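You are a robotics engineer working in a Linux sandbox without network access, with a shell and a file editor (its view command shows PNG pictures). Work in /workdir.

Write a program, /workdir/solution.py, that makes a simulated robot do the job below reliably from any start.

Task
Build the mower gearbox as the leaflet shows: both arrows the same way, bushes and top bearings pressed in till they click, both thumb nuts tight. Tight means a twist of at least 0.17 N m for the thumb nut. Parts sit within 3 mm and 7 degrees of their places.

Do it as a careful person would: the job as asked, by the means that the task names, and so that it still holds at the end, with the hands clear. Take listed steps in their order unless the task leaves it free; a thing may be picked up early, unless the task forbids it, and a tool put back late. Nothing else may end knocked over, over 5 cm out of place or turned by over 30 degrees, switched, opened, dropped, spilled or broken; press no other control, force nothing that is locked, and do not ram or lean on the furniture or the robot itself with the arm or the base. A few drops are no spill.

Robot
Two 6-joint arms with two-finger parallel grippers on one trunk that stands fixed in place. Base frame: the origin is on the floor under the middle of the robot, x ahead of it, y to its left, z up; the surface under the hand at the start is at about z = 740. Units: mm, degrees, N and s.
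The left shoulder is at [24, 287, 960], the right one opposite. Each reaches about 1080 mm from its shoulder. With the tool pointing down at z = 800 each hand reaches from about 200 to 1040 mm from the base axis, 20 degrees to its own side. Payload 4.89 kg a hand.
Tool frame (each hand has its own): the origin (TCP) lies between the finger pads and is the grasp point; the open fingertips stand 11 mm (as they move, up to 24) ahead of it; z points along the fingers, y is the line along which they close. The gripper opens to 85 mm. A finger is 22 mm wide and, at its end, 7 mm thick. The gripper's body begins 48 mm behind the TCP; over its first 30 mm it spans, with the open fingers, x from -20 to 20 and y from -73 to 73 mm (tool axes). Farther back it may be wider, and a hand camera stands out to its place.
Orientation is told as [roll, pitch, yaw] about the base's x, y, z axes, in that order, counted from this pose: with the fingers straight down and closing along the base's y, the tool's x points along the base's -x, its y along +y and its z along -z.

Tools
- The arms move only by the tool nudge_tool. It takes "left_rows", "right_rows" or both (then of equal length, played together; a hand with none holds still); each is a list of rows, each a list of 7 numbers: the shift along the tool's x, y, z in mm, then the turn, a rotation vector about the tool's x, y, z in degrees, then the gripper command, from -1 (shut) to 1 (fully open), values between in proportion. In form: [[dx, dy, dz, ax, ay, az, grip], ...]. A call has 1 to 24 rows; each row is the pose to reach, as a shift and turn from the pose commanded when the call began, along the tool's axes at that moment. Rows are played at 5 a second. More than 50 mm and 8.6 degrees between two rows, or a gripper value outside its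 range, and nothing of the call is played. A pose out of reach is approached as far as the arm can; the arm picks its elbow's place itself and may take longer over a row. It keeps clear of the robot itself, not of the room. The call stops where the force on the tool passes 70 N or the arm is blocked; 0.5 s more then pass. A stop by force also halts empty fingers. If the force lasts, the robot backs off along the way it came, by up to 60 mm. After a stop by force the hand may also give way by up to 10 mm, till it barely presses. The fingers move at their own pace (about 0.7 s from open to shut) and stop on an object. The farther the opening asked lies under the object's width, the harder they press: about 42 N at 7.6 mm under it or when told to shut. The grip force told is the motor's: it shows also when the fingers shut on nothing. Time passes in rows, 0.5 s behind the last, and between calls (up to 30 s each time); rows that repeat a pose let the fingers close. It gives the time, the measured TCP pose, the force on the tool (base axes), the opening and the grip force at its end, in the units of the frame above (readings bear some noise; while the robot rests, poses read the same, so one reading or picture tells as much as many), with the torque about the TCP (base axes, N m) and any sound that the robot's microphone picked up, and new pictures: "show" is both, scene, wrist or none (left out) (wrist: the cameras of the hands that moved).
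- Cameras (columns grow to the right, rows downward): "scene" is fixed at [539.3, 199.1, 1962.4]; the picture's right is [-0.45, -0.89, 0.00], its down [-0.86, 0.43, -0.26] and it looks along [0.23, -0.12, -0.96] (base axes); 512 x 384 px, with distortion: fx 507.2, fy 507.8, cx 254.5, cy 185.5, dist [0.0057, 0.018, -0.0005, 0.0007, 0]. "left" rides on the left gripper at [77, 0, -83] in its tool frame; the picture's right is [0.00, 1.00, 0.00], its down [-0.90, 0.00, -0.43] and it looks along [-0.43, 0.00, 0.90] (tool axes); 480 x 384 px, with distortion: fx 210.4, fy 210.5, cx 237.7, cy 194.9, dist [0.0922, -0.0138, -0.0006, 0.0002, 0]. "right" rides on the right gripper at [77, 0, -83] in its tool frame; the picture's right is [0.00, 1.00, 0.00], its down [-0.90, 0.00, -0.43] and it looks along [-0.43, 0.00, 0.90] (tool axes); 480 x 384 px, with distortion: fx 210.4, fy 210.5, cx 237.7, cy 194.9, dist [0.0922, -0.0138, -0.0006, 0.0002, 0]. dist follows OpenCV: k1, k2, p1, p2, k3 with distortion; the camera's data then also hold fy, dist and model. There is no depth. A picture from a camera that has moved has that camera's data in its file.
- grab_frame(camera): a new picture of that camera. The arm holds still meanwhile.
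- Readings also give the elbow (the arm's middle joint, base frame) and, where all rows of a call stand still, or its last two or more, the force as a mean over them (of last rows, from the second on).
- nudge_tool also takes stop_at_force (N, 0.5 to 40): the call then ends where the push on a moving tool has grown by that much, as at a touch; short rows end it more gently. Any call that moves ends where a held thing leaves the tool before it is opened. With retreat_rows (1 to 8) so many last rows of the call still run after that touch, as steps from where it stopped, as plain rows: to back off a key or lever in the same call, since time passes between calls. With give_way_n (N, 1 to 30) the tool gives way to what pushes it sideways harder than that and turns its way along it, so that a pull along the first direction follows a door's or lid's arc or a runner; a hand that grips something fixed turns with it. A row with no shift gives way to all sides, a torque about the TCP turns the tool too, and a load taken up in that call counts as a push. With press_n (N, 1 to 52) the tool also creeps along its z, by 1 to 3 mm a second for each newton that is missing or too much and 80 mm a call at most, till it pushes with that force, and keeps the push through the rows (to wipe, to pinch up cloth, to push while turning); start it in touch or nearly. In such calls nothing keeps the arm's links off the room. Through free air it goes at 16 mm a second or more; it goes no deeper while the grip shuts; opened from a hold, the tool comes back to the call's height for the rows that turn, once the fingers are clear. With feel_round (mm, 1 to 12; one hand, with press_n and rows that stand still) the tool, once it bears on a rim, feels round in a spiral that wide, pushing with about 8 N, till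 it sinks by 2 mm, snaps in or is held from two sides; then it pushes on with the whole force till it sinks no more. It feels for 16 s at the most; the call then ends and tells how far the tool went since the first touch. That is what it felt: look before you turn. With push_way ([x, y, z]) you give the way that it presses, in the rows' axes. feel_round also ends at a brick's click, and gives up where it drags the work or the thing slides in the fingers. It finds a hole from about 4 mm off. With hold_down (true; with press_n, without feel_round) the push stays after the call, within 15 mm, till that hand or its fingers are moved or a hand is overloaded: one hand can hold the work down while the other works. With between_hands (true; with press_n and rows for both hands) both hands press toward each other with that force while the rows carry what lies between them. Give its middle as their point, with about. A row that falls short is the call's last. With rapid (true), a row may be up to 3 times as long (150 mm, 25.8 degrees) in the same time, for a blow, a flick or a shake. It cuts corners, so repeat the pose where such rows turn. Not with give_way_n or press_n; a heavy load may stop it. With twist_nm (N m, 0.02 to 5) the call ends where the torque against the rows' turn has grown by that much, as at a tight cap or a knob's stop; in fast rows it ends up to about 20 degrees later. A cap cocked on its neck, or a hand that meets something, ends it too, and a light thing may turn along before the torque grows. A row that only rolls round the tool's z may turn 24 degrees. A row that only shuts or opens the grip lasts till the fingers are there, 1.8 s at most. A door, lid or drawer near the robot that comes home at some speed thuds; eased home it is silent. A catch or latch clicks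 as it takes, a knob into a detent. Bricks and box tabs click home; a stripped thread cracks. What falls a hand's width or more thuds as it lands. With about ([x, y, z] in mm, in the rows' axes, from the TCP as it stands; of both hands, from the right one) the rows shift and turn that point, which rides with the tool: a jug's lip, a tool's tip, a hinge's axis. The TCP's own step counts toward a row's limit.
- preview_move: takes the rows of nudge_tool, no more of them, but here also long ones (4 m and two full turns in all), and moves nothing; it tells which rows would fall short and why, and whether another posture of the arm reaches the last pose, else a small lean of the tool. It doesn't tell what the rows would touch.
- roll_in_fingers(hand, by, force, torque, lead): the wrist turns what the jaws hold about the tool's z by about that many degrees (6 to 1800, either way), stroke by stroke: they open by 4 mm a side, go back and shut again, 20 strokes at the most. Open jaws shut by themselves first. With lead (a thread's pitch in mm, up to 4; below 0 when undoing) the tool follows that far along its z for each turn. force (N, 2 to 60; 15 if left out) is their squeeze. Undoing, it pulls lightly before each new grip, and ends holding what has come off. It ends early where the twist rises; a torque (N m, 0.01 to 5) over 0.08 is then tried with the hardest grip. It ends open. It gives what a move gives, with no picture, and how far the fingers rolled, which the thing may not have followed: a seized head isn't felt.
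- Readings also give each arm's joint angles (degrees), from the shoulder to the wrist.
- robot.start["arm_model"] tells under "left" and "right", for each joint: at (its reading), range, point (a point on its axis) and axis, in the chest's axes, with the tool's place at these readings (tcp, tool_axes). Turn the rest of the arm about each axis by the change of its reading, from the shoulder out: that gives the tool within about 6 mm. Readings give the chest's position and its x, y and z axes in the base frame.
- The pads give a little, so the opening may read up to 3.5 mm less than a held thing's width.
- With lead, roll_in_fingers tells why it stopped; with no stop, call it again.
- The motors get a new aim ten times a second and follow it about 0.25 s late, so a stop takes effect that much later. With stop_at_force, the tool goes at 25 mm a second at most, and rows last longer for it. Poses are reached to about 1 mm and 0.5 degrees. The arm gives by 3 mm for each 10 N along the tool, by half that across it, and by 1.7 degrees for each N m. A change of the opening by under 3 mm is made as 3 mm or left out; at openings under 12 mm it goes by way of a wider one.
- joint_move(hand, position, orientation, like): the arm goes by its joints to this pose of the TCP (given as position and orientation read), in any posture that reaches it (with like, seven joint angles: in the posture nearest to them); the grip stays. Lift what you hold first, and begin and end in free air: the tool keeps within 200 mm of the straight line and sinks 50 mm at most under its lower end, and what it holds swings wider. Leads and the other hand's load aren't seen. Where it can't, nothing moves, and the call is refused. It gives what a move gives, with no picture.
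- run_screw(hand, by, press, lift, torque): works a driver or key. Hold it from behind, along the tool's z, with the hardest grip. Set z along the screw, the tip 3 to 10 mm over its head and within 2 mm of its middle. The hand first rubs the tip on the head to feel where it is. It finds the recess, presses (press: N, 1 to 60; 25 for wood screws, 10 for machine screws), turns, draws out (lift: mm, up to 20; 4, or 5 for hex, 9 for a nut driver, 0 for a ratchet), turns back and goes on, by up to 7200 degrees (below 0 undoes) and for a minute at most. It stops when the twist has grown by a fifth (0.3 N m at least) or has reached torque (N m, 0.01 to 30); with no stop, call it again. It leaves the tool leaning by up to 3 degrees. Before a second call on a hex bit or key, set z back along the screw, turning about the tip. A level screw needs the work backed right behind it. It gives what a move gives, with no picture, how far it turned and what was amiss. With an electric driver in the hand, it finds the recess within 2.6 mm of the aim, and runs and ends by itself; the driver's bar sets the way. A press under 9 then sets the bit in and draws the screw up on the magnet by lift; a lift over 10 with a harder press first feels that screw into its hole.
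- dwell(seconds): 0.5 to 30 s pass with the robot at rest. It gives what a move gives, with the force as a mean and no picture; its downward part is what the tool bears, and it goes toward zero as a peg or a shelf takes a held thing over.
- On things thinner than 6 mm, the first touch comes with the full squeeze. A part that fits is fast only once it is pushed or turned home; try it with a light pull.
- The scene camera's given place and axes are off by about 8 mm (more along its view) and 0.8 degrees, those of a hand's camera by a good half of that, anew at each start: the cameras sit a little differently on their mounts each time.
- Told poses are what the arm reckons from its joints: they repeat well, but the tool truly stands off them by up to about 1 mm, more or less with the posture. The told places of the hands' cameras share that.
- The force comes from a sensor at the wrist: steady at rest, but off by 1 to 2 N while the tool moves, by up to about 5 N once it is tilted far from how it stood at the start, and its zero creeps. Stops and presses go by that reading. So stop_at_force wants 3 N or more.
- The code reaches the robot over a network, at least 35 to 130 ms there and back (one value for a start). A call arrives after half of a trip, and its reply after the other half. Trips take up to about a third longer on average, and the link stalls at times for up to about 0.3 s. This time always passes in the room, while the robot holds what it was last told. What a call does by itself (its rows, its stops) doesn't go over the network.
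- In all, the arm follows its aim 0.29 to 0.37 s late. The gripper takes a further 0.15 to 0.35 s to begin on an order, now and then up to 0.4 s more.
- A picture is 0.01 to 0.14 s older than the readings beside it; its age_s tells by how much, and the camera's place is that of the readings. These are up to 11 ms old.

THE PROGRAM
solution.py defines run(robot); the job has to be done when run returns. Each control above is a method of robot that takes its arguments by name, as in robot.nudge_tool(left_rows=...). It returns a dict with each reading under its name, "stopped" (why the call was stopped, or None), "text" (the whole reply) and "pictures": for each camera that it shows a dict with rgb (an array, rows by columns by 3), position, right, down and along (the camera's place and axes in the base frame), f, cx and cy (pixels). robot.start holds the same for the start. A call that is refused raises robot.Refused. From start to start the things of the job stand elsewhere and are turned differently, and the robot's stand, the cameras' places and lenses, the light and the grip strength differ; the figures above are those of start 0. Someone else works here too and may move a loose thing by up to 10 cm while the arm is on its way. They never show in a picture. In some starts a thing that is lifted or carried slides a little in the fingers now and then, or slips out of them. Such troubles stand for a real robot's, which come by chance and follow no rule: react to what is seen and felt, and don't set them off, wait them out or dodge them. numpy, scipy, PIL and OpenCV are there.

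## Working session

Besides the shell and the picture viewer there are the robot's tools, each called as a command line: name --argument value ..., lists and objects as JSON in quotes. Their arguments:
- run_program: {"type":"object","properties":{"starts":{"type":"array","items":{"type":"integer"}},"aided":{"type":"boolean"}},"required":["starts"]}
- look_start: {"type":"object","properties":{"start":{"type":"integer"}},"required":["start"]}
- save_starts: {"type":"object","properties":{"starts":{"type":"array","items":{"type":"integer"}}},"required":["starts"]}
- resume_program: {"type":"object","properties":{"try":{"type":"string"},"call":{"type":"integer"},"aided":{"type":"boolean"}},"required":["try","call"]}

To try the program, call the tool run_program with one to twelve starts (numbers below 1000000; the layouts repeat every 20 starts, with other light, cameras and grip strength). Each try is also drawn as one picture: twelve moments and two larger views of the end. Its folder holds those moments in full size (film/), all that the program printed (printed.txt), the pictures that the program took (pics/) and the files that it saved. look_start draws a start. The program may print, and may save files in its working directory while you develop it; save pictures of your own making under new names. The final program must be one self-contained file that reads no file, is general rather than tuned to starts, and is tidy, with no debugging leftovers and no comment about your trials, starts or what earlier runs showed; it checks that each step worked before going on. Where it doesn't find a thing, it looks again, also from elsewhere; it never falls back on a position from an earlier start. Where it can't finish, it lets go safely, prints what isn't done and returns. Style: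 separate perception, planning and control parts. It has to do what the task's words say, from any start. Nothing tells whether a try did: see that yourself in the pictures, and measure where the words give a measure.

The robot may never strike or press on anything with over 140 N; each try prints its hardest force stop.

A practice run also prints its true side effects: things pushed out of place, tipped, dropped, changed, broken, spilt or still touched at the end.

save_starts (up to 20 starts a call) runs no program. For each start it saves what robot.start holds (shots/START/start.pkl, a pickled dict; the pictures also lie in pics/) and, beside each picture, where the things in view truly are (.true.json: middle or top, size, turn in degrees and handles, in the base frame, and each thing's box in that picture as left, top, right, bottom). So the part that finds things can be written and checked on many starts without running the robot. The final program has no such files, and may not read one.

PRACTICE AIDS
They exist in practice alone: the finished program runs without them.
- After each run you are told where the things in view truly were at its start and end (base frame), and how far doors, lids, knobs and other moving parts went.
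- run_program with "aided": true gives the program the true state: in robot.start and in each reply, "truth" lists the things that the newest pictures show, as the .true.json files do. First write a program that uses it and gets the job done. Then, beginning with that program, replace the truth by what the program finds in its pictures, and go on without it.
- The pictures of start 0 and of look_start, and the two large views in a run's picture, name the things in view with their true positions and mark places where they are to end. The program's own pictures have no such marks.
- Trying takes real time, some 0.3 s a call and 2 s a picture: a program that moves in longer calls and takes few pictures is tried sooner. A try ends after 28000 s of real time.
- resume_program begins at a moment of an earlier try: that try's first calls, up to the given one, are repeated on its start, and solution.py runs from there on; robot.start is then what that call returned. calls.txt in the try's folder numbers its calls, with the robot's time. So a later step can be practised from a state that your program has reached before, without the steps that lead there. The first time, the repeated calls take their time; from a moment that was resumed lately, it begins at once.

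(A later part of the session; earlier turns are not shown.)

View /workdir/tmp/a.png

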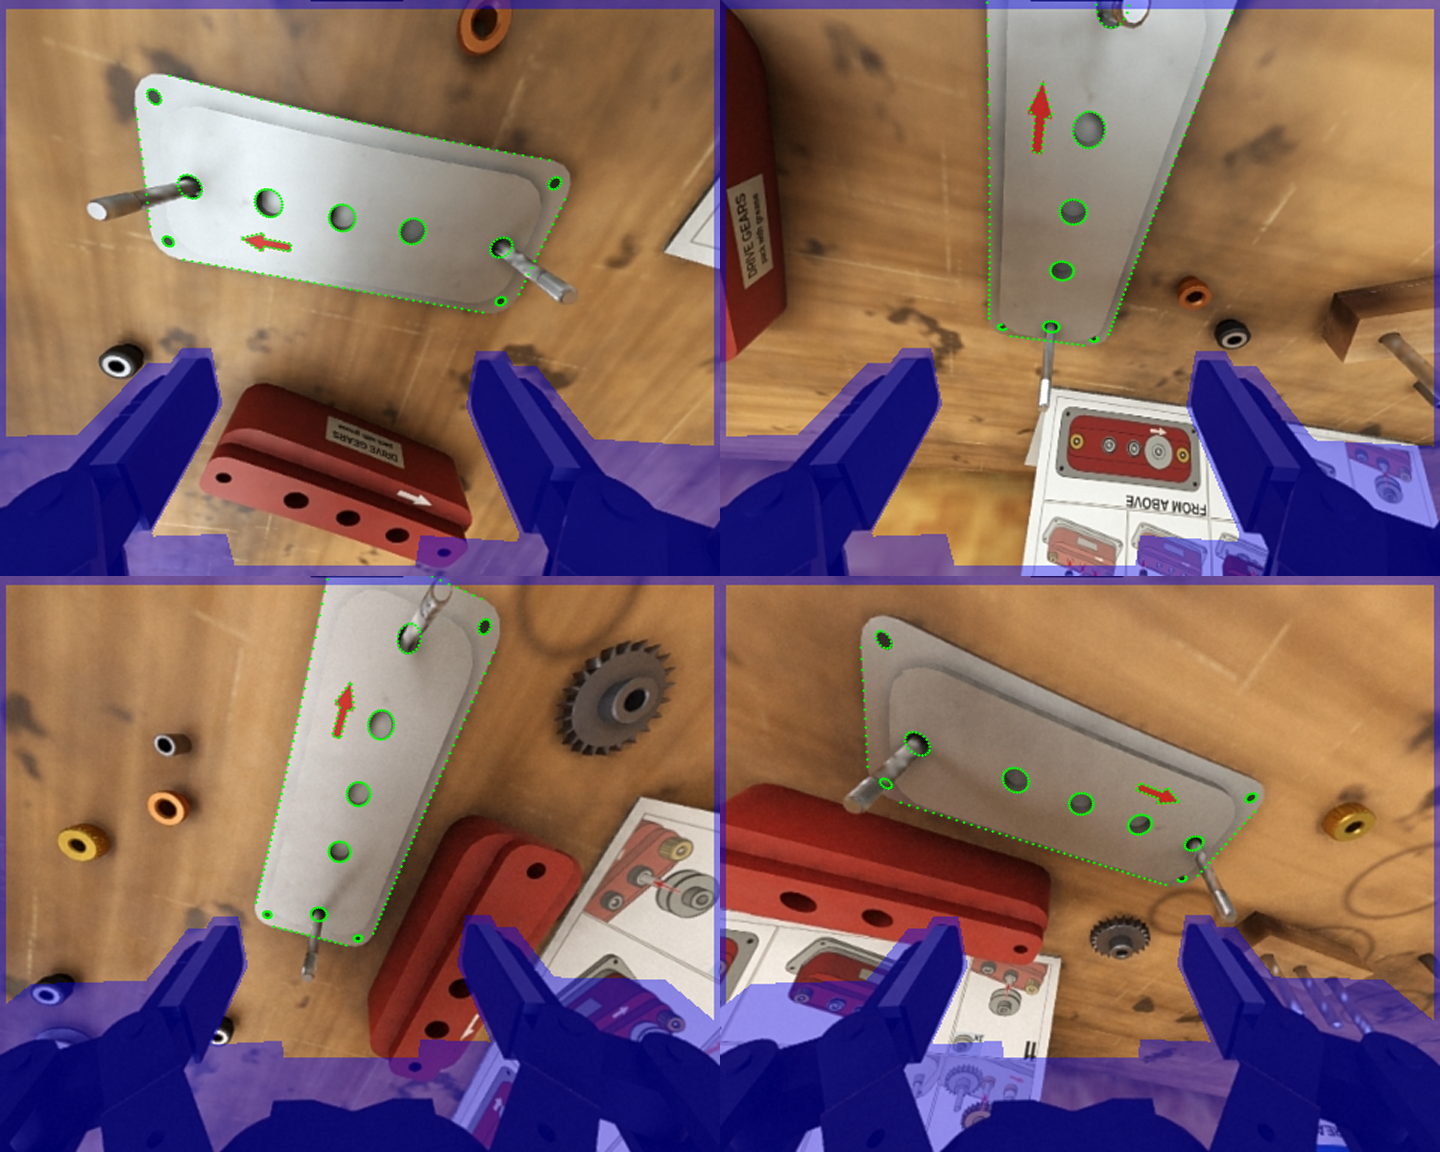

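```bash
cd /workdir && ls -la . src dev runs && cat src/00_head.py src/05_kit.py src/10_view.py
```

```text
.:
total 48
drwxr-xr-x  9 agent agent 4096 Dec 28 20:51 .
drwxr-xr-x 22 root  root  4096 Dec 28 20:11 ..
drwxr-xr-x  2 agent agent 4096 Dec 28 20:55 dev
drwxr-xr-x  2 agent agent 4096 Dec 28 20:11 pics
drwxr-xr-x 10 agent agent 4096 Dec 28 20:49 runs
drwxr-xr-x 22 agent agent 4096 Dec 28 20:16 shots
-rw-r--r--  1 agent agent 7943 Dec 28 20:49 solution.py
drwxr-xr-x  2 agent agent 4096 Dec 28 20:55 src
drwxr-xr-x  3 agent agent 4096 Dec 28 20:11 start0
drwxr-xr-x  2 agent agent 4096 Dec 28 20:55 tmp

dev:
total 52
drwxr-xr-x 2 agent agent 4096 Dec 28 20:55 .
drwxr-xr-x 9 agent agent 4096 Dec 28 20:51 ..
-rw-r--r-- 1 agent agent 1621 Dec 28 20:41 ba1.py
-rw-r--r-- 1 agent agent 1964 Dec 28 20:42 ba2.py
-rw-r--r-- 1 agent agent 6356 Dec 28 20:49 c1.py
-rw-r--r-- 1 agent agent 1416 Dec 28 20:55 per.py
-rw-r--r-- 1 agent agent 1788 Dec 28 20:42 reach.py
-rw-r--r-- 1 agent agent 2469 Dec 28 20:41 vw.py
-rw-r--r-- 1 agent agent 1465 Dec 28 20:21 x1.py
-rw-r--r-- 1 agent agent 2790 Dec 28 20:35 x2.py
-rw-r--r-- 1 agent agent 1329 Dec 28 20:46 x3.py
-rw-r--r-- 1 agent agent 2850 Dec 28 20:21 xlib.py

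runs:
total 40
drwxr-xr-x 10 agent agent 4096 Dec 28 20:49 .
drwxr-xr-x  9 agent agent 4096 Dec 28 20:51 ..
drwxr-xr-x  3 agent agent 4096 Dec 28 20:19 002_start4
drwxr-xr-x  4 agent agent 4096 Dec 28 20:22 003_start0
drwxr-xr-x  4 agent agent 4096 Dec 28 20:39 004_start0
drwxr-xr-x  4 agent agent 4096 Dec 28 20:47 005_start0
drwxr-xr-x  4 agent agent 4096 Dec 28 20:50 006_start0
drwxr-xr-x  4 agent agent 4096 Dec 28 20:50 006_start10
drwxr-xr-x  4 agent agent 4096 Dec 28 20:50 006_start2
drwxr-xr-x  4 agent agent 4096 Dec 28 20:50 006_start4

src:
total 40
drwxr-xr-x 2 agent agent  4096 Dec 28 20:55 .
drwxr-xr-x 9 agent agent  4096 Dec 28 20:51 ..
-rw-r--r-- 1 agent agent  1587 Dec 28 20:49 00_head.py
-rw-r--r-- 1 agent agent   472 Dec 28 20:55 05_kit.py
-rw-r--r-- 1 agent agent 12201 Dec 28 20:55 10_view.py
-rw-r--r-- 1 agent agent  9900 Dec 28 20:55 12_base.py
"""Builds the mower gearbox of the leaflet with two arms.

The file has five parts: the kit's measures, perception, planning, control and the job itself.
Lengths are in mm, angles in degrees and forces in N, all in the robot's base frame.
"""
import itertools
import re
from dataclasses import dataclass, field, replace

import cv2
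import numpy as np
from scipy.ndimage import gaussian_filter1d, maximum_filter
from scipy.optimize import least_squares
from scipy.spatial.transform import Rotation

UP = np.array([0.0, 0.0, 1.0])
TOOL_DOWN = np.diag([-1.0, 1.0, -1.0])


def wrap(angle):
    return (angle + 180.0) % 360.0 - 180.0


def turn_about(axis, angle):
    return Rotation.from_rotvec(np.multiply.outer(angle, axis), degrees=True).as_matrix()


def heading(yaw):
    return np.array([np.cos(np.radians(yaw)), np.sin(np.radians(yaw)), 0.0])


def apart(a, b):
    """The level distance between two points."""
    return float(np.hypot(a[0] - b[0], a[1] - b[1]))


@dataclass(frozen=True)
class Pose:
    """A tool pose whose fingers close along a level line.

    At yaw 0 the camera is on the robot's side. A tilt below 0 lifts the camera.
    """
    position: np.ndarray
    yaw: float = 0.0
    tilt: float = 0.0

    @property
    def axes(self):
        return turn_about(UP, self.yaw) @ turn_about([0, -1, 0], self.tilt) @ TOOL_DOWN

    def moved(self, shift):
        return replace(self, position=self.position + shift)

    def raised(self, height):
        return self.moved(height * UP)

    def at_height(self, z):
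        return self.raised(z - self.position[2])


# ----------------------------------------------------------------------------------------------
# The kit. The base's and the cover's own frames lie under their middle hole, x along the arrow.
# ----------------------------------------------------------------------------------------------

BENCH_Z = 740.0
HOLES = (43.125, 0.0, -43.125)
STUDS = (86.25, -98.25)
BODY_MIDDLE = -6.0
FLANGE_TOP, DECK_TOP, STUD_TOP = 7.0, 18.0, 87.0
COVER_SHOULDER, COVER_TOP = 44.0, 56.0


# ----------------------------------------------------------------------------------------------
# Perception: pictures and outlines
# ----------------------------------------------------------------------------------------------

def fingertip_lead(opening):
    """How far the fingertips stand ahead of the TCP."""
    return float(np.interp(opening, [0, 12, 21, 32, 42.5, 53, 64, 75, 85], [24.1, 24.4, 24.3, 23.7, 22.5, 20.7, 18.1, 14.9, 11.0]))


def hand_boxes(opening):
    """The hand as boxes (x, y and z spans in the tool frame); the last three lie behind the camera."""
    tip, gap = fingertip_lead(opening), opening / 2
    finger = [((-11, 11), (gap, gap + 7.5), (tip - 7, tip)),
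              ((-11, 11), (gap, gap + 13.5), (tip - 38, tip - 7)),
              ((-19, 19), (gap, gap + 32), (tip - 56, tip - 38)),
              ((-20, 20), (14, max(gap + 32, 66)), (-90, tip - 56))]
    mirrored = [(x, (-y[1], -y[0]), z) for x, y, z in finger]
    return finger + mirrored + [((-20, 20), (-26, 26), (-100, -48)), ((60, 98), (-14, 14), (-118, -76)),
                                ((-58, -28), (-20, 20), (-118, -78)), ((-40, 40), (-40, 40), (-200, -98))]


class Camera:
    """A hand camera with what has been learnt about it: its true mount and its colour cast."""

    def __init__(self):
        self.error = np.zeros(6)
        self.wood = np.zeros(2)
        self.told_mounts = []

    def told_mount(self):
        places, axes = zip(*self.told_mounts)
        return np.mean(places, 0), Rotation.from_matrix(np.array(axes)).mean().as_matrix()


class View:
    """One picture of a hand camera, with the pose of the tool that carried it."""

    def __init__(self, picture, camera, tool_place, tool_axes, opening):
        self.camera, self.opening = camera, opening
        self.rgb = np.asarray(picture['rgb'])
        self.told_place = np.array(picture['position'], float)
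        self.told_axes = Rotation.from_matrix(np.array([picture['right'], picture['down'], picture['along']]).T).as_matrix()
        self.focus = np.array([picture['f'], picture.get('fy', picture['f'])])
        self.centre = np.array([picture['cx'], picture['cy']])
        self.lens = np.array(picture.get('dist', np.zeros(5)), float)
        camera.told_mounts.append((tool_axes.T @ (self.told_place - tool_place), tool_axes.T @ self.told_axes))
        place, axes = camera.told_mount()
        self.tool_axes = self.told_axes @ axes.T
        self.tool_place = self.told_place - self.tool_axes @ place
        self.mount(camera.error)

    def mount(self, error):
        """Sets the camera off its told pose by a shift and a turn in its own axes."""
        self.eye = self.told_place + self.told_axes @ error[:3]
        self.axes = self.told_axes @ Rotation.from_rotvec(error[3:], degrees=True).as_matrix()
        self.cache = {}

    def cached(self, key, make):
        if key not in self.cache:
            self.cache[key] = make()
        return self.cache[key]

    def project(self, points):
        local = (points - self.eye) @ self.axes
        depth = np.maximum(local[..., 2], 1.0)
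        x, y = np.clip(local[..., 0] / depth, -1.6, 1.6), np.clip(local[..., 1] / depth, -1.6, 1.6)
        k1, k2, p1, p2, k3 = self.lens
        r = x * x + y * y
        gain = 1 + r * (k1 + r * (k2 + r * k3))
        bent = np.stack([x * gain + 2 * p1 * x * y + p2 * (r + 2 * x * x), y * gain + p1 * (r + 2 * y * y) + 2 * p2 * x * y], -1)
        return bent * self.focus + self.centre

    def on_level(self, pixels, z):
        """Where the rays through these pixels meet the level z."""
        matrix = np.array([[self.focus[0], 0, self.centre[0]], [0, self.focus[1], self.centre[1]], [0, 0, 1]])
        flat = cv2.undistortPoints(np.asarray(pixels, float).reshape(-1, 1, 2), matrix, self.lens)[:, 0]
        rays = np.c_[flat, np.ones(len(flat))] @ self.axes.T
        return self.eye + rays * ((z - self.eye[2]) / np.minimum(rays[:, 2], -1e-3))[:, None]

    @staticmethod
    def sample(image, pixels, method=cv2.INTER_LINEAR):
        flat = pixels.reshape(-1, 2).astype(np.float32)
        rows = -(-len(flat) // 4096)
        grid = np.resize(flat, (rows, min(len(flat), 4096), 2)) if len(flat) else np.zeros((1, 1, 2), np.float32)
        values = cv2.remap(image, grid, None, method).reshape(-1, *image.shape[2:])
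        return values[:len(flat)].reshape(*pixels.shape[:-1], *image.shape[2:])

    @property
    def tones(self):
        """The picture on a scale where equal steps are about equally visible."""
        return self.cached('tones', lambda: np.log(self.rgb.astype(np.float32) + 25))

    @property
    def hues(self):
        """Per pixel, how much redder and how much bluer than the bench's wood it is."""
        def make():
            red, green, blue = np.log(cv2.GaussianBlur(self.rgb.astype(np.float32), (0, 0), 0.7) + 6).transpose(2, 0, 1)
            return np.dstack([red - green, blue - green])
        return self.cached('hues', make) - self.camera.wood.astype(np.float32)

    @property
    def clear(self):
        """1 where the picture shows neither the hand nor its own border."""
        def make():
            mask = np.zeros(self.rgb.shape[:2], np.uint8)
            mask[5:-3, 3:-3] = 1
            for box in hand_boxes(self.opening)[:-3]:
                corners = np.array(list(itertools.product(*box))) @ self.tool_axes.T + self.tool_place
                hull = cv2.convexHull(np.round(self.project(corners)).astype(np.int32))
                cv2.fillConvexPoly(mask, hull, 0)
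            return cv2.erode(mask, np.ones((3, 3), np.uint8)).astype(np.float32)
        return self.cached('clear', make)

    def sees(self, points):
        return self.sample(self.clear, self.project(points)) > 0.9

    def edge_field(self, blur):
        """Per pixel, the way towards the brighter side and the doubled angle across any edge of colour."""
        def make():
            smooth = cv2.GaussianBlur(self.tones, (0, 0), blur)
            gx, gy = (cv2.Scharr(smooth, -1, *order) / 32 for order in ((1, 0), (0, 1)))
            faint = (0.03 / np.hypot(blur, 0.7)) ** 2
            xx, xy, yy = (gx * gx).mean(2), (gx * gy).mean(2), (gy * gy).mean(2)
            gx, gy = gx.mean(2), gy.mean(2)
            size, energy = np.sqrt(gx * gx + gy * gy + faint), xx + yy + faint
            return (np.dstack([gx / size, gy / size, (xx - yy) / energy, 2 * xy / energy]) * self.clear[..., None]).astype(np.float32)
        return self.cached(('edges', blur), make)


@dataclass
class Outline:
    """Points on a thing's edges with their tangents.

    Sign 1 means that the tangent's right side is the brighter one, -1 the darker one, 0 either.
    """
    points: np.ndarray
    tangents: np.ndarray
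    signs: np.ndarray

    @staticmethod
    def circle(centre, radius, sign=0, count=28):
        angles = (np.arange(count) + 0.5) * 2 * np.pi / count
        out = np.c_[np.cos(angles), np.sin(angles), 0 * angles]
        return Outline(np.array(centre) + radius * out, np.cross(UP, out), np.full(count, sign))

    @staticmethod
    def line(start, end, sign=0, spacing=4.0):
        start, way = np.array(start, float), np.subtract(end, start)
        count = max(1, round(np.linalg.norm(way) / spacing))
        steps = (np.arange(count)[:, None] + 0.5) / count
        return Outline(start + steps * way, np.tile(way / np.linalg.norm(way), (count, 1)), np.full(count, sign))

    @staticmethod
    def polygon(corners, z, sign=0, spacing=4.0):
        return Outline.join([Outline.line((*a, z), (*b, z), sign, spacing) for a, b in zip(corners, corners[1:] + corners[:1])])

    @staticmethod
    def join(outlines):
        return Outline(*(np.concatenate([getattr(o, name) for o in outlines]) for name in ('points', 'tangents', 'signs')))

    def only(self, chosen):
        return Outline(self.points[chosen], self.tangents[chosen], self.signs[chosen])

    def placed(self, place, axes=np.eye(3)):
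        return Outline(self.points @ axes.T + place, self.tangents @ axes.T, self.signs)

    def in_picture(self, view):
        """The outline's pixels, and their unit normals towards the tangents' right side."""
        pixels = view.project(self.points)
        along = view.project(self.points + 0.1 * self.tangents) - pixels
        return pixels, np.c_[-along[:, 1], along[:, 0]] / np.maximum(np.linalg.norm(along, axis=1, keepdims=True), 1e-9)


def match(view, outline, shifts, blur):
    """For each shift of the outline, the sum of its points' agreement with the picture's edges (each up to 1)."""
    _, normals = outline.in_picture(view)
    nx, ny = normals.T
    either = outline.signs == 0
    weights = np.c_[nx * outline.signs, ny * outline.signs, (nx * nx - ny * ny) * either, 2 * nx * ny * either]
    pixels = view.project(outline.points + np.asarray(shifts)[:, None])
    return np.einsum('spk,pk->s', view.sample(view.edge_field(blur), pixels), weights)


def level_grid(half, step):
    """Level shifts that fill a square."""
    line = np.arange(-round(half / step), round(half / step) + 1) * step
    return np.array([(x, y, 0.0) for x in line for y in line])


def trace(view, outline, reach):
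    """Finds the picture's edges next to an outline: their pixels, their normals and which were found."""
    pixels, normals = outline.in_picture(view)
    steps = np.arange(-reach - 1.75, reach + 1.8, 0.25)
    profile = view.sample(view.cached('float', lambda: view.rgb.astype(np.float32)),
                          pixels[:, None] + steps[:, None] * normals[:, None], cv2.INTER_CUBIC)
    slope = 4 * gaussian_filter1d(profile, 2.0, axis=1, order=1, mode='nearest')[:, 6:-6]
    signs = outline.signs[:, None]
    strength = np.where(signs == 0, np.sqrt((slope ** 2).mean(2)), slope.mean(2) * signs)
    peaks = (strength[:, 1:-1] >= strength[:, :-2]) & (strength[:, 1:-1] >= strength[:, 2:])
    best = (peaks * strength[:, 1:-1] * np.exp(-0.5 * (steps[7:-7] / reach) ** 2)).argmax(1)
    rows = np.arange(len(best))
    before, top, after = (strength[rows, best + k] for k in range(3))
    offset = steps[7:-7][best] + 0.125 * (before - after) / np.minimum(before - 2 * top + after, -1e-6)
    found = peaks[rows, best] & (top > 3.5) & (view.sample(view.clear, pixels) > 0.9)
    return pixels + np.where(found, offset, 0)[:, None] * normals, normals, found


@dataclass
class Fit:
    values: np.ndarray
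    share: float
    count: int
    doubt: np.ndarray


def fit_outline(views, outline_for, pose_of, start, slack, reaches=(2.0, 1.25)):
    """Moves an outline onto the edges of pictures.

    outline_for(view, values) gives the thing's visible outline in its own frame, pose_of(values) its place
    and axes, and slack how far each value may be off its start. The fit tells which share of the outline lies on edges.
    """
    start = values = np.array(start, float)
    for reach in reaches:
        traced, visible = [], 0
        for view in views:
            outline = outline_for(view, values)
            placed = outline.placed(*pose_of(values))
            pixels, normals, found = trace(view, placed, reach)
            traced.append((view, outline.points[found], pixels[found], normals[found]))
            visible += view.sees(placed.points).sum()

        def misses(trial):
            place, axes = pose_of(trial)
            off = [((view.project(points @ axes.T + place) - pixels) * normals).sum(1) for view, points, pixels, normals in traced]
            return np.concatenate(off + [0.3 * (trial - start) / slack])

        result = least_squares(misses, values, loss=soft_loss(len(start)), f_scale=0.3 * reach, x_scale='jac', max_nfev=15)
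        values = result.x
    hits = int((np.abs(result.fun[:-len(start)]) < 0.6).sum())
    doubt = 0.3 * np.sqrt(np.diag(np.linalg.pinv(result.jac.T @ result.jac)))
    return Fit(values, hits / max(visible, 1), hits, doubt)


def soft_loss(plain):
    """A loss that shrugs off stray edges, but is a plain square for the last terms."""
    def loss(squares):
        rho = np.array([np.log1p(squares), 1 / (1 + squares), np.zeros_like(squares)])
        rho[0, -plain:], rho[1, -plain:] = squares[-plain:], 1
        return rho
    return loss
```

```bash
cd /workdir && cat src/12_base.py dev/c1.py dev/per.py
```

```text
# ----------------------------------------------------------------------------------------------
# Perception: the base, the cover and the cameras' mounts
# ----------------------------------------------------------------------------------------------

@dataclass(frozen=True)
class Frame:
    """The place and heading of a thing that stands level."""
    place: np.ndarray
    yaw: float

    @property
    def axes(self):
        return turn_about(UP, self.yaw)

    def point(self, along, across=0.0, height=0.0):
        return self.place + self.axes @ [along, across, height]

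    def local(self, points):
        return (points - self.place) @ self.axes


def level_pose(values):
    return values[:3], turn_about(UP, values[3])


def arrow_outline(tail, across, z, sign):
    corners = [(0, -2.5), (17, -2.5), (17, -6.2), (30, 0), (17, 6.2), (17, 2.5), (0, 2.5)]
    return Outline.polygon([(tail + x, across + y) for x, y in corners], z, sign, 3.0)


def straight_sides(half_length, half_width, corner, z, spacing=5.0):
    """The straight stretches round a rounded rectangle about the body's middle, counter-clockwise."""
    a, b, m = half_length, half_width, BODY_MIDDLE
    ends = [((m - a + corner, -b), (m + a - corner, -b)), ((m + a, corner - b), (m + a, b - corner)),
            ((m + a - corner, b), (m - a + corner, b)), ((m - a, b - corner), (m - a, corner - b))]
    return Outline.join([Outline.line((*p, z), (*q, z), 0, spacing) for p, q in ends])


def facing_away(outline, eye):
    """The stretches of a counter-clockwise top edge whose side wall the eye cannot see."""
    return outline.only((np.cross(outline.tangents, UP) * (eye - outline.points)).sum(1) < 0)


def hidden_by_block(points, eye, half_width, top):
    """Which points lie behind the gearbox's body, if that is so wide and reaches up to top."""
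    heights = np.linspace(points[:, 2] + 0.5, top, 8)
    on_ray = points + ((heights - points[:, 2]) / (eye[2] - points[:, 2]))[..., None] * (eye - points)
    corner = np.maximum(np.abs(on_ray[..., :2] - [BODY_MIDDLE, 0]) - [106 - 22, half_width - 22], 0)
    return (np.linalg.norm(corner, axis=-1) < 23).any(0) & (points[:, 2] < top - 1)


def base_outline(eye, bare=True, covered=False):
    """The base's edges as seen from eye, in the base's own frame."""
    dots = [Outline.circle((BODY_MIDDLE + x, y, FLANGE_TOP), 3.25, 1, 14) for x in (-112.2, 112.2) for y in (-39.1, 39.1)]
    edges = dots + [facing_away(straight_sides(122, 50, 16, FLANGE_TOP), eye)]
    if not covered:
        edges += [arrow_outline(28.3, 24.0, DECK_TOP, 1)]
    if bare:
        edges += [Outline.circle((x, 0, DECK_TOP), 7.8, 1) for x in HOLES] + [Outline.circle((x, 0, DECK_TOP), 6.25, 1, 20) for x in STUDS]
    outline = Outline.join(edges)
    return outline.only(~hidden_by_block(outline.points, eye, 40, DECK_TOP + covered * COVER_SHOULDER))


def cover_outline(eye, bare=True):
    """The cover's edges as seen from eye, in the cover's own frame."""
    edges = [straight_sides(106, 21, 16, COVER_TOP), facing_away(straight_sides(106, 40, 30, COVER_SHOULDER), eye),
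             arrow_outline(29.0, 30.3, COVER_SHOULDER, -1)]
    if bare:
        edges += [Outline.circle((x, 0, COVER_TOP), 9.3, 1) for x in HOLES] + [Outline.circle((x, 0, COVER_TOP), 5.4, 1, 20) for x in STUDS]
    outline = Outline.join(edges)
    return outline.only(~hidden_by_block(outline.points, eye, 21, COVER_TOP))


def locate_body(views, outline_from, guess, spread=4.0, swing=2.0, heights=(0.0,)):
    """Finds the base or the cover within so many mm and degrees of a guess. Gives its frame and the fit."""
    for blur, step, turn in ((2.5, 2.5, 2.0), (1.0, 1.0, 0.7)):
        shifts, trials = level_grid(spread, step), []
        for height, yaw in itertools.product(heights, guess.yaw + turn * np.arange(-round(swing / turn), round(swing / turn) + 1)):
            frame = Frame(guess.place + height * UP, yaw)
            scores = sum(match(view, outline_from(frame.local(view.eye)).placed(frame.place, frame.axes), shifts, blur) for view in views)
            trials.append((scores.max(), Frame(frame.place + shifts[scores.argmax()], yaw)))
        guess = max(trials, key=lambda trial: trial[0])[1]
        spread, swing, heights = 3.0, 1.4, (0.0,) if len(heights) == 1 else (-2.0, 0.0, 2.0)
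    fit = fit_outline(views, lambda view, _: outline_from(guess.local(view.eye)), level_pose,
                      [*guess.place, guess.yaw], [5, 5, 1 if len(heights) == 1 else 5, 5])
    return Frame(fit.values[:3], fit.values[3]), fit


class Chart:
    """Something that pictures show, laid out over the bench and averaged over those pictures."""
    STEP = 3.0
    XS, YS = np.arange(500.0, 1230.0, STEP), np.arange(-820.0, 820.0, STEP)

    def __init__(self, views, image_of, z):
        points = np.stack(np.broadcast_arrays(self.XS[:, None], self.YS[None], z), -1)
        total, self.weight = np.zeros(points.shape[:2]), np.zeros(points.shape[:2])
        for view in views:
            steep = (view.eye[2] - z) / np.linalg.norm(points - view.eye, axis=-1)
            near = steep > 0.55
            pixels = view.project(points[near])
            weight = view.sample(view.clear, pixels) * steep[near] ** 6
            total[near] += weight * view.sample(image_of(view).astype(np.float32), pixels)
            self.weight[near] += weight
        self.seen = self.weight > 1e-3
        self.values = (total / np.maximum(self.weight, 1e-6)).astype(np.float32)

    def places(self, chosen):
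        rows, columns = np.nonzero(chosen)
        return np.c_[self.XS[rows], self.YS[columns]]

    def oblongs(self, half_length, half_width, count=3):
        """The middles and headings where the chart is most like a lone oblong of this size."""
        signed = np.where(self.seen, self.values - 0.5, 0).astype(np.float32)
        line = np.arange(-50, 51) * self.STEP
        yaws, scores = np.arange(0.0, 180.0, 4.0), []
        for yaw in yaws:
            x, y = line[:, None], line[None]
            c, s, _ = heading(yaw)
            outside = np.maximum(np.abs(c * x + s * y) - half_length, np.abs(c * y - s * x) - half_width)
            inner, rim = outside < 0, (outside > 6) & (outside < 20)
            scores.append(cv2.filter2D(signed, -1, (inner / inner.sum() - rim / rim.sum()).astype(np.float32), borderType=cv2.BORDER_CONSTANT))
        best, turned = np.max(scores, 0), np.argmax(scores, 0)
        rows, columns = np.nonzero((best == maximum_filter(best, 31)) & (best > 0.4))
        order = np.argsort(-best[rows, columns])[:count]
        return [(np.array([self.XS[r], self.YS[c], BENCH_Z]), yaws[turned[r, c]]) for r, c in zip(rows[order], columns[order])]


def greyness(view):
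    return np.clip((view.hues[..., 1] - 0.17) / 0.2, 0, 1)


def redness(view):
    return np.clip((view.hues[..., 0] - 0.25) / 0.2, 0, 1)


def learn_wood(views):
    """Takes the commonest hue of a camera's pictures of the bench as that of the wood."""
    camera = views[0].camera
    hues = np.concatenate([view.hues[view.clear > 0][::7] for view in views]) + camera.wood
    warmth = hues[:, 0] - hues[:, 1]
    camera.wood = np.median(hues[warmth > 0.6 * np.percentile(warmth, 75)], 0)


def best_views(views, point, count):
    """The views that show a point most squarely."""
    seeing = [view for view in views if view.sees(point + level_grid(40, 20)).mean() > 0.5]
    return sorted(seeing, key=lambda view: apart(view.eye, point))[:count]


def find_body(views, outline_from, tint, level, half_size, heights=(0.0,)):
    """Searches pictures of the bench for the base or the cover, by colour first and then by its edges."""
    found = []
    for middle, yaw in Chart(views, tint, BENCH_Z + level).oblongs(*half_size):
        for view, turn in itertools.product(best_views(views, middle, 2), (yaw, yaw + 180)):
            guess = Frame(middle - BODY_MIDDLE * heading(turn), turn)
            found.append(locate_body([view], outline_from, guess, 20.0, 6.0, heights))
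        if any(fit.share > 0.6 for _, fit in found):
            break
    found = [(frame, fit) for frame, fit in found if fit.share > 0.45 and fit.count > 70]
    return max(found, key=lambda pair: pair[1].count)[0] if found else None


def calibrate(views, guess):
    """Finds a camera's true mount from pictures of the bare base. Gives the base's frame, or None."""
    camera = views[0].camera
    frames = [locate_body([view], base_outline, guess, 25.0, 4.0, (-12.0, -6.0, 0.0, 6.0, 12.0)) for view in views]
    good = [(view, frame) for view, (frame, fit) in zip(views, frames) if fit.share > 0.45 and fit.count > 60]
    if len(good) < 4:
        return None
    values = np.r_[camera.error, guess.place[:2], BENCH_Z, guess.yaw]
    for reach in (2.0, 1.5, 1.25):
        traced = []
        for view, frame in good:
            outline = base_outline(frame.local(view.eye))
            pixels, normals, found = trace(view, outline.placed(frame.place, frame.axes), reach)
            traced.append((view, outline.points[found], pixels[found], normals[found]))

        def misses(trial):
            place, axes = level_pose(trial[6:])
            off = []
            for view, points, pixels, normals in traced:
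                view.mount(trial[:6])
                off.append(((view.project(points @ axes.T + place) - pixels) * normals).sum(1))
            return off + [[3 * (trial[8] - BENCH_Z)]]

        values = least_squares(lambda trial: np.concatenate(misses(trial)), values, loss=soft_loss(1), f_scale=0.3 * reach, x_scale='jac').x
        errors = [np.median(np.abs(off)) for off in misses(values)[:-1]]
        base = Frame(values[6:9], values[9])
        good = [(view, base) for view, _ in good]
    agreed = max(errors) < 0.35
    if agreed:
        camera.error = values[:6]
    for view in views:
        view.mount(camera.error)
    return base if agreed else None


import pickle, time
np.set_printoptions(suppress=True, precision=2, linewidth=200)
FINGER_OPEN = 85.0
class Reach:
    def __init__(self, model, chest):
        point = np.array(model['point']) + chest
        tcp = np.array(model['tcp']) + chest
        across = np.array(model['axis'][1])
        self.shoulder = point[0]
        self.upper = np.linalg.norm(np.cross(point[3] - point[1], across))
        self.fore = np.linalg.norm(np.cross(point[4] - point[3], across))
        self.offset = (point[6] - point[0]) @ across
        self.wrist = np.linalg.norm(point[6] - point[5])
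        self.hand = np.linalg.norm(tcp - point[6])
    def solve(self, pose):
        axes = pose.axes
        out = pose.position - self.hand * axes[:, 2] - self.shoulder
        azimuth = np.degrees(np.arctan2(out[1], out[0]) - np.arcsin(self.offset / np.hypot(out[0], out[1])))
        across = heading(azimuth + 90)
        link = np.cross(axes[:, 2], across); link /= np.linalg.norm(link)
        span = out - self.wrist * link - self.offset * across
        bend = (span @ span - self.upper ** 2 - self.fore ** 2) / (2 * self.upper * self.fore)
        roll = np.degrees(np.arctan2(-axes[:, 1] @ link, -axes[:, 0] @ link))
        return np.degrees(np.arccos(np.clip(bend, -1, 1))), roll, azimuth
    def holds(self, pose, bend=20):
        elbow, roll, _ = self.solve(pose)
        return elbow >= bend and abs(roll) <= 169
    def unwound(self, pose):
        azimuth = self.solve(pose)[2]
        return replace(pose, yaw=azimuth + wrap(pose.yaw - azimuth))
    def nearest(self, pose, bend=16):
        inward = (self.shoulder - pose.position) * [1, 1, 0]; inward /= np.linalg.norm(inward)
        while self.solve(pose)[0] < bend: pose = pose.moved(4 * inward)
        return pose
class Arm:
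    def __init__(s, robot, side):
        s.robot, s.side = robot, side
        s.reach = Reach(robot.start['arm_model'][side], np.array(robot.start['chest position']))
        s.opening = 85.0; s.note(robot.start); s.aim = s.position, s.axes; s.samples = 1
    def note(s, reply):
        s.reply = reply
        s.position = np.array(reply[s.side + '_position'])
        s.axes = Rotation.from_euler('xyz', reply[s.side + '_orientation'], degrees=True).as_matrix() @ TOOL_DOWN
        s.force = np.array(reply[s.side + '_wrist_force']); s.width = reply[s.side + '_grip_width']
    @property
    def pose(s):
        p, R = s.aim
        yaw = np.degrees(np.arctan2(-R[0, 1], R[1, 1]))
        return s.reach.unwound(Pose(p, yaw, np.degrees(np.arctan2(R[:, 2] @ heading(yaw), -R[2, 2]))))
    def play(s, poses, **opt):
        for k in range(0, len(poses), 24):
            p, R = s.aim; chunk = poses[k:k + 24]
            rows = [[*map(float, R.T @ (q.position - p)), *map(float, Rotation.from_matrix(R.T @ q.axes).as_rotvec(degrees=True)), s.opening / 42.5 - 1] for q in chunk]
            reply = s.robot.nudge_tool(**{s.side + '_rows': rows}, **opt); s.note(reply)
            p, R = chunk[-1].position, chunk[-1].axes
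            if reply['stopped'] or 'press_n' in opt or np.linalg.norm(s.position - p) > 3:
                s.aim, s.samples = (s.position, s.axes), 1
                print('  resync', s.side, s.position - p, reply['stopped'])
                break
            s.samples = min(s.samples + 1, 8)
            s.aim = p + (s.position - p) / s.samples, Rotation.from_rotvec(Rotation.from_matrix(s.axes @ R.T).as_rotvec() / s.samples).as_matrix() @ R
        return reply
    def line(s, a, b, step, turn):
        b = s.reach.unwound(b)
        n = int(np.ceil(max(np.linalg.norm(b.position - a.position) / step, np.hypot(b.yaw - a.yaw, b.tilt - a.tilt) / turn, 1e-6)))
        return [Pose(a.position + (b.position - a.position) * t, a.yaw + (b.yaw - a.yaw) * t, a.tilt + (b.tilt - a.tilt) * t) for t in np.arange(1, n + 1) / n]
    def move(s, goal, step=45, turn=8, hold=0, **opt):
        poses = s.line(s.pose, goal, step, turn)
        return s.play(poses + poses[-1:] * hold, **opt)
    def travel(s, goal, z=882):
        a = s.pose; poses = []
        if a.position[2] < z - 2:
            poses += s.line(a, a.at_height(z), 60, 20); poses += poses[-1:]; a = poses[-1]
        poses += s.line(a, goal.at_height(max(z, goal.position[2])), 70, 20)
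        poses = [s.reach.nearest(q) for q in poses]
        if goal.position[2] < z - 2:
            poses += poses[-1:]; poses += s.line(poses[-1], goal, 45, 20)
        return s.play(poses + poses[-1:], rapid=True)
    def snap(s, tag):
        r = s.robot.grab_frame(camera=s.side); LOG.append((tag, s.side, r, s.reply)); return r['pictures'][s.side]
LOG = []
EYE = np.array([77.0, 0, -83])
def sight(target, distance, yaw, tilt, off=13.5):
    axes = Pose(np.zeros(3), yaw, tilt).axes
    ray = axes @ np.array([-np.sin(np.radians(off)), 0, np.cos(np.radians(off))])
    return Pose(target - distance * ray - axes @ EYE, yaw, tilt)
def eye_at(place, yaw, tilt):
    return Pose(np.array(place, float) - Pose(np.zeros(3), yaw, tilt).axes @ EYE, yaw, tilt)
def run(robot):
    arms = {h: Arm(robot, h) for h in ('left', 'right')}
    park = lambda a: a.travel(Pose(np.array([560., 520 if a.side == 'left' else -520, 1000])))
    truth = robot.start['truth']
    b = [t for t in truth if t['name'] == 'gearbox base'][0]
    for a in arms.values(): park(a)
    r = robot.grab_frame(camera='scene'); LOG.append(('scene', 'scene', r, None))
    for h, ys in (('left', (560, 380, 200, 20)), ('right', (-520, -340, -160))):
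        a = arms[h]
        for y in ys:
            a.travel(eye_at([710, y, 990], 0, -10)); a.snap('survey')
        for y in ys[::-1]:
            az = a.reach.solve(Pose(np.array([850., y, 900])))[2]
            a.travel(a.reach.nearest(eye_at([890, y, 990], az + (160 if h == 'left' else -160), -25))); a.snap('survey')
        C = np.array([*b['centre'][:2], 758.])
        az = a.reach.solve(Pose(C))[2]
        sg = 1 if h == 'left' else -1
        for dy, tilts in ((160, (-22, -30)), (90, (0, -10)), (0, (15, 22)), (-80, (0, -10)), (-160, (0, -10, -20, -30))):
            c = [sight(C, 205, az + sg * dy, t) for t in tilts]
            q = next((q for q in c if a.reach.holds(q)), c[-1])
            q = a.reach.nearest(q.at_height(max(q.position[2], 872)), 20)
            a.travel(q); a.snap('calib')
        park(a)
    pickle.dump(LOG, open('log.pkl', 'wb'))
import glob,pickle,time,json,sys
src=''.join(open(f).read() for f in sorted(glob.glob('/workdir/src/*.py')))
exec(compile(src,'/workdir/tmp/all.py','exec')); open('/workdir/tmp/all.py','w').write(src)
np.set_printoptions(suppress=True, precision=2, linewidth=200)
def load(run):
    L=pickle.load(open(f'/workdir/runs/{run}/log.pkl','rb')); cams={'left':Camera(),'right':Camera()}; out=[]
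    for t,c,r,last in L:
        if c=='scene': continue
        R=Rotation.from_euler('xyz',last[c+'_orientation'],degrees=True).as_matrix()@TOOL_DOWN
        v=View(r['pictures'][c],cams[c],np.array(last[c+'_position']),R,last[c+'_grip_width']); v.tag=t; v.side=c; v.truth=r.get('truth'); out.append(v)
    return out,cams
def draw(v,outlines,f=2,box=None,mask=False):
    im=v.rgb[:,:,::-1].copy()
    if mask: im[v.clear<.5]=im[v.clear<.5]*0.6+np.array([100,0,0])
    im=cv2.resize(im,None,fx=f,fy=f,interpolation=cv2.INTER_CUBIC)
    for o in outlines:
        for u in v.project(o.points): cv2.circle(im,tuple(np.round((u+.5)*f*16-8).astype(int).tolist()),12,(0,255,0),-1,cv2.LINE_AA,4)
    if box is not None:
        c,r=box; c=v.project(np.array(c,float)); im=cv2.getRectSubPix(im,(int(2*r*f),int(2*r*f)),tuple((c*f).tolist()))
    return im
def sheet(ims,n,path='/workdir/tmp/a.png'):
    ims=list(ims); ims+=[ims[0]*0]*(-len(ims)%n); cv2.imwrite(path,np.vstack([np.hstack(ims[i:i+n]) for i in range(0,len(ims),n)]))
```

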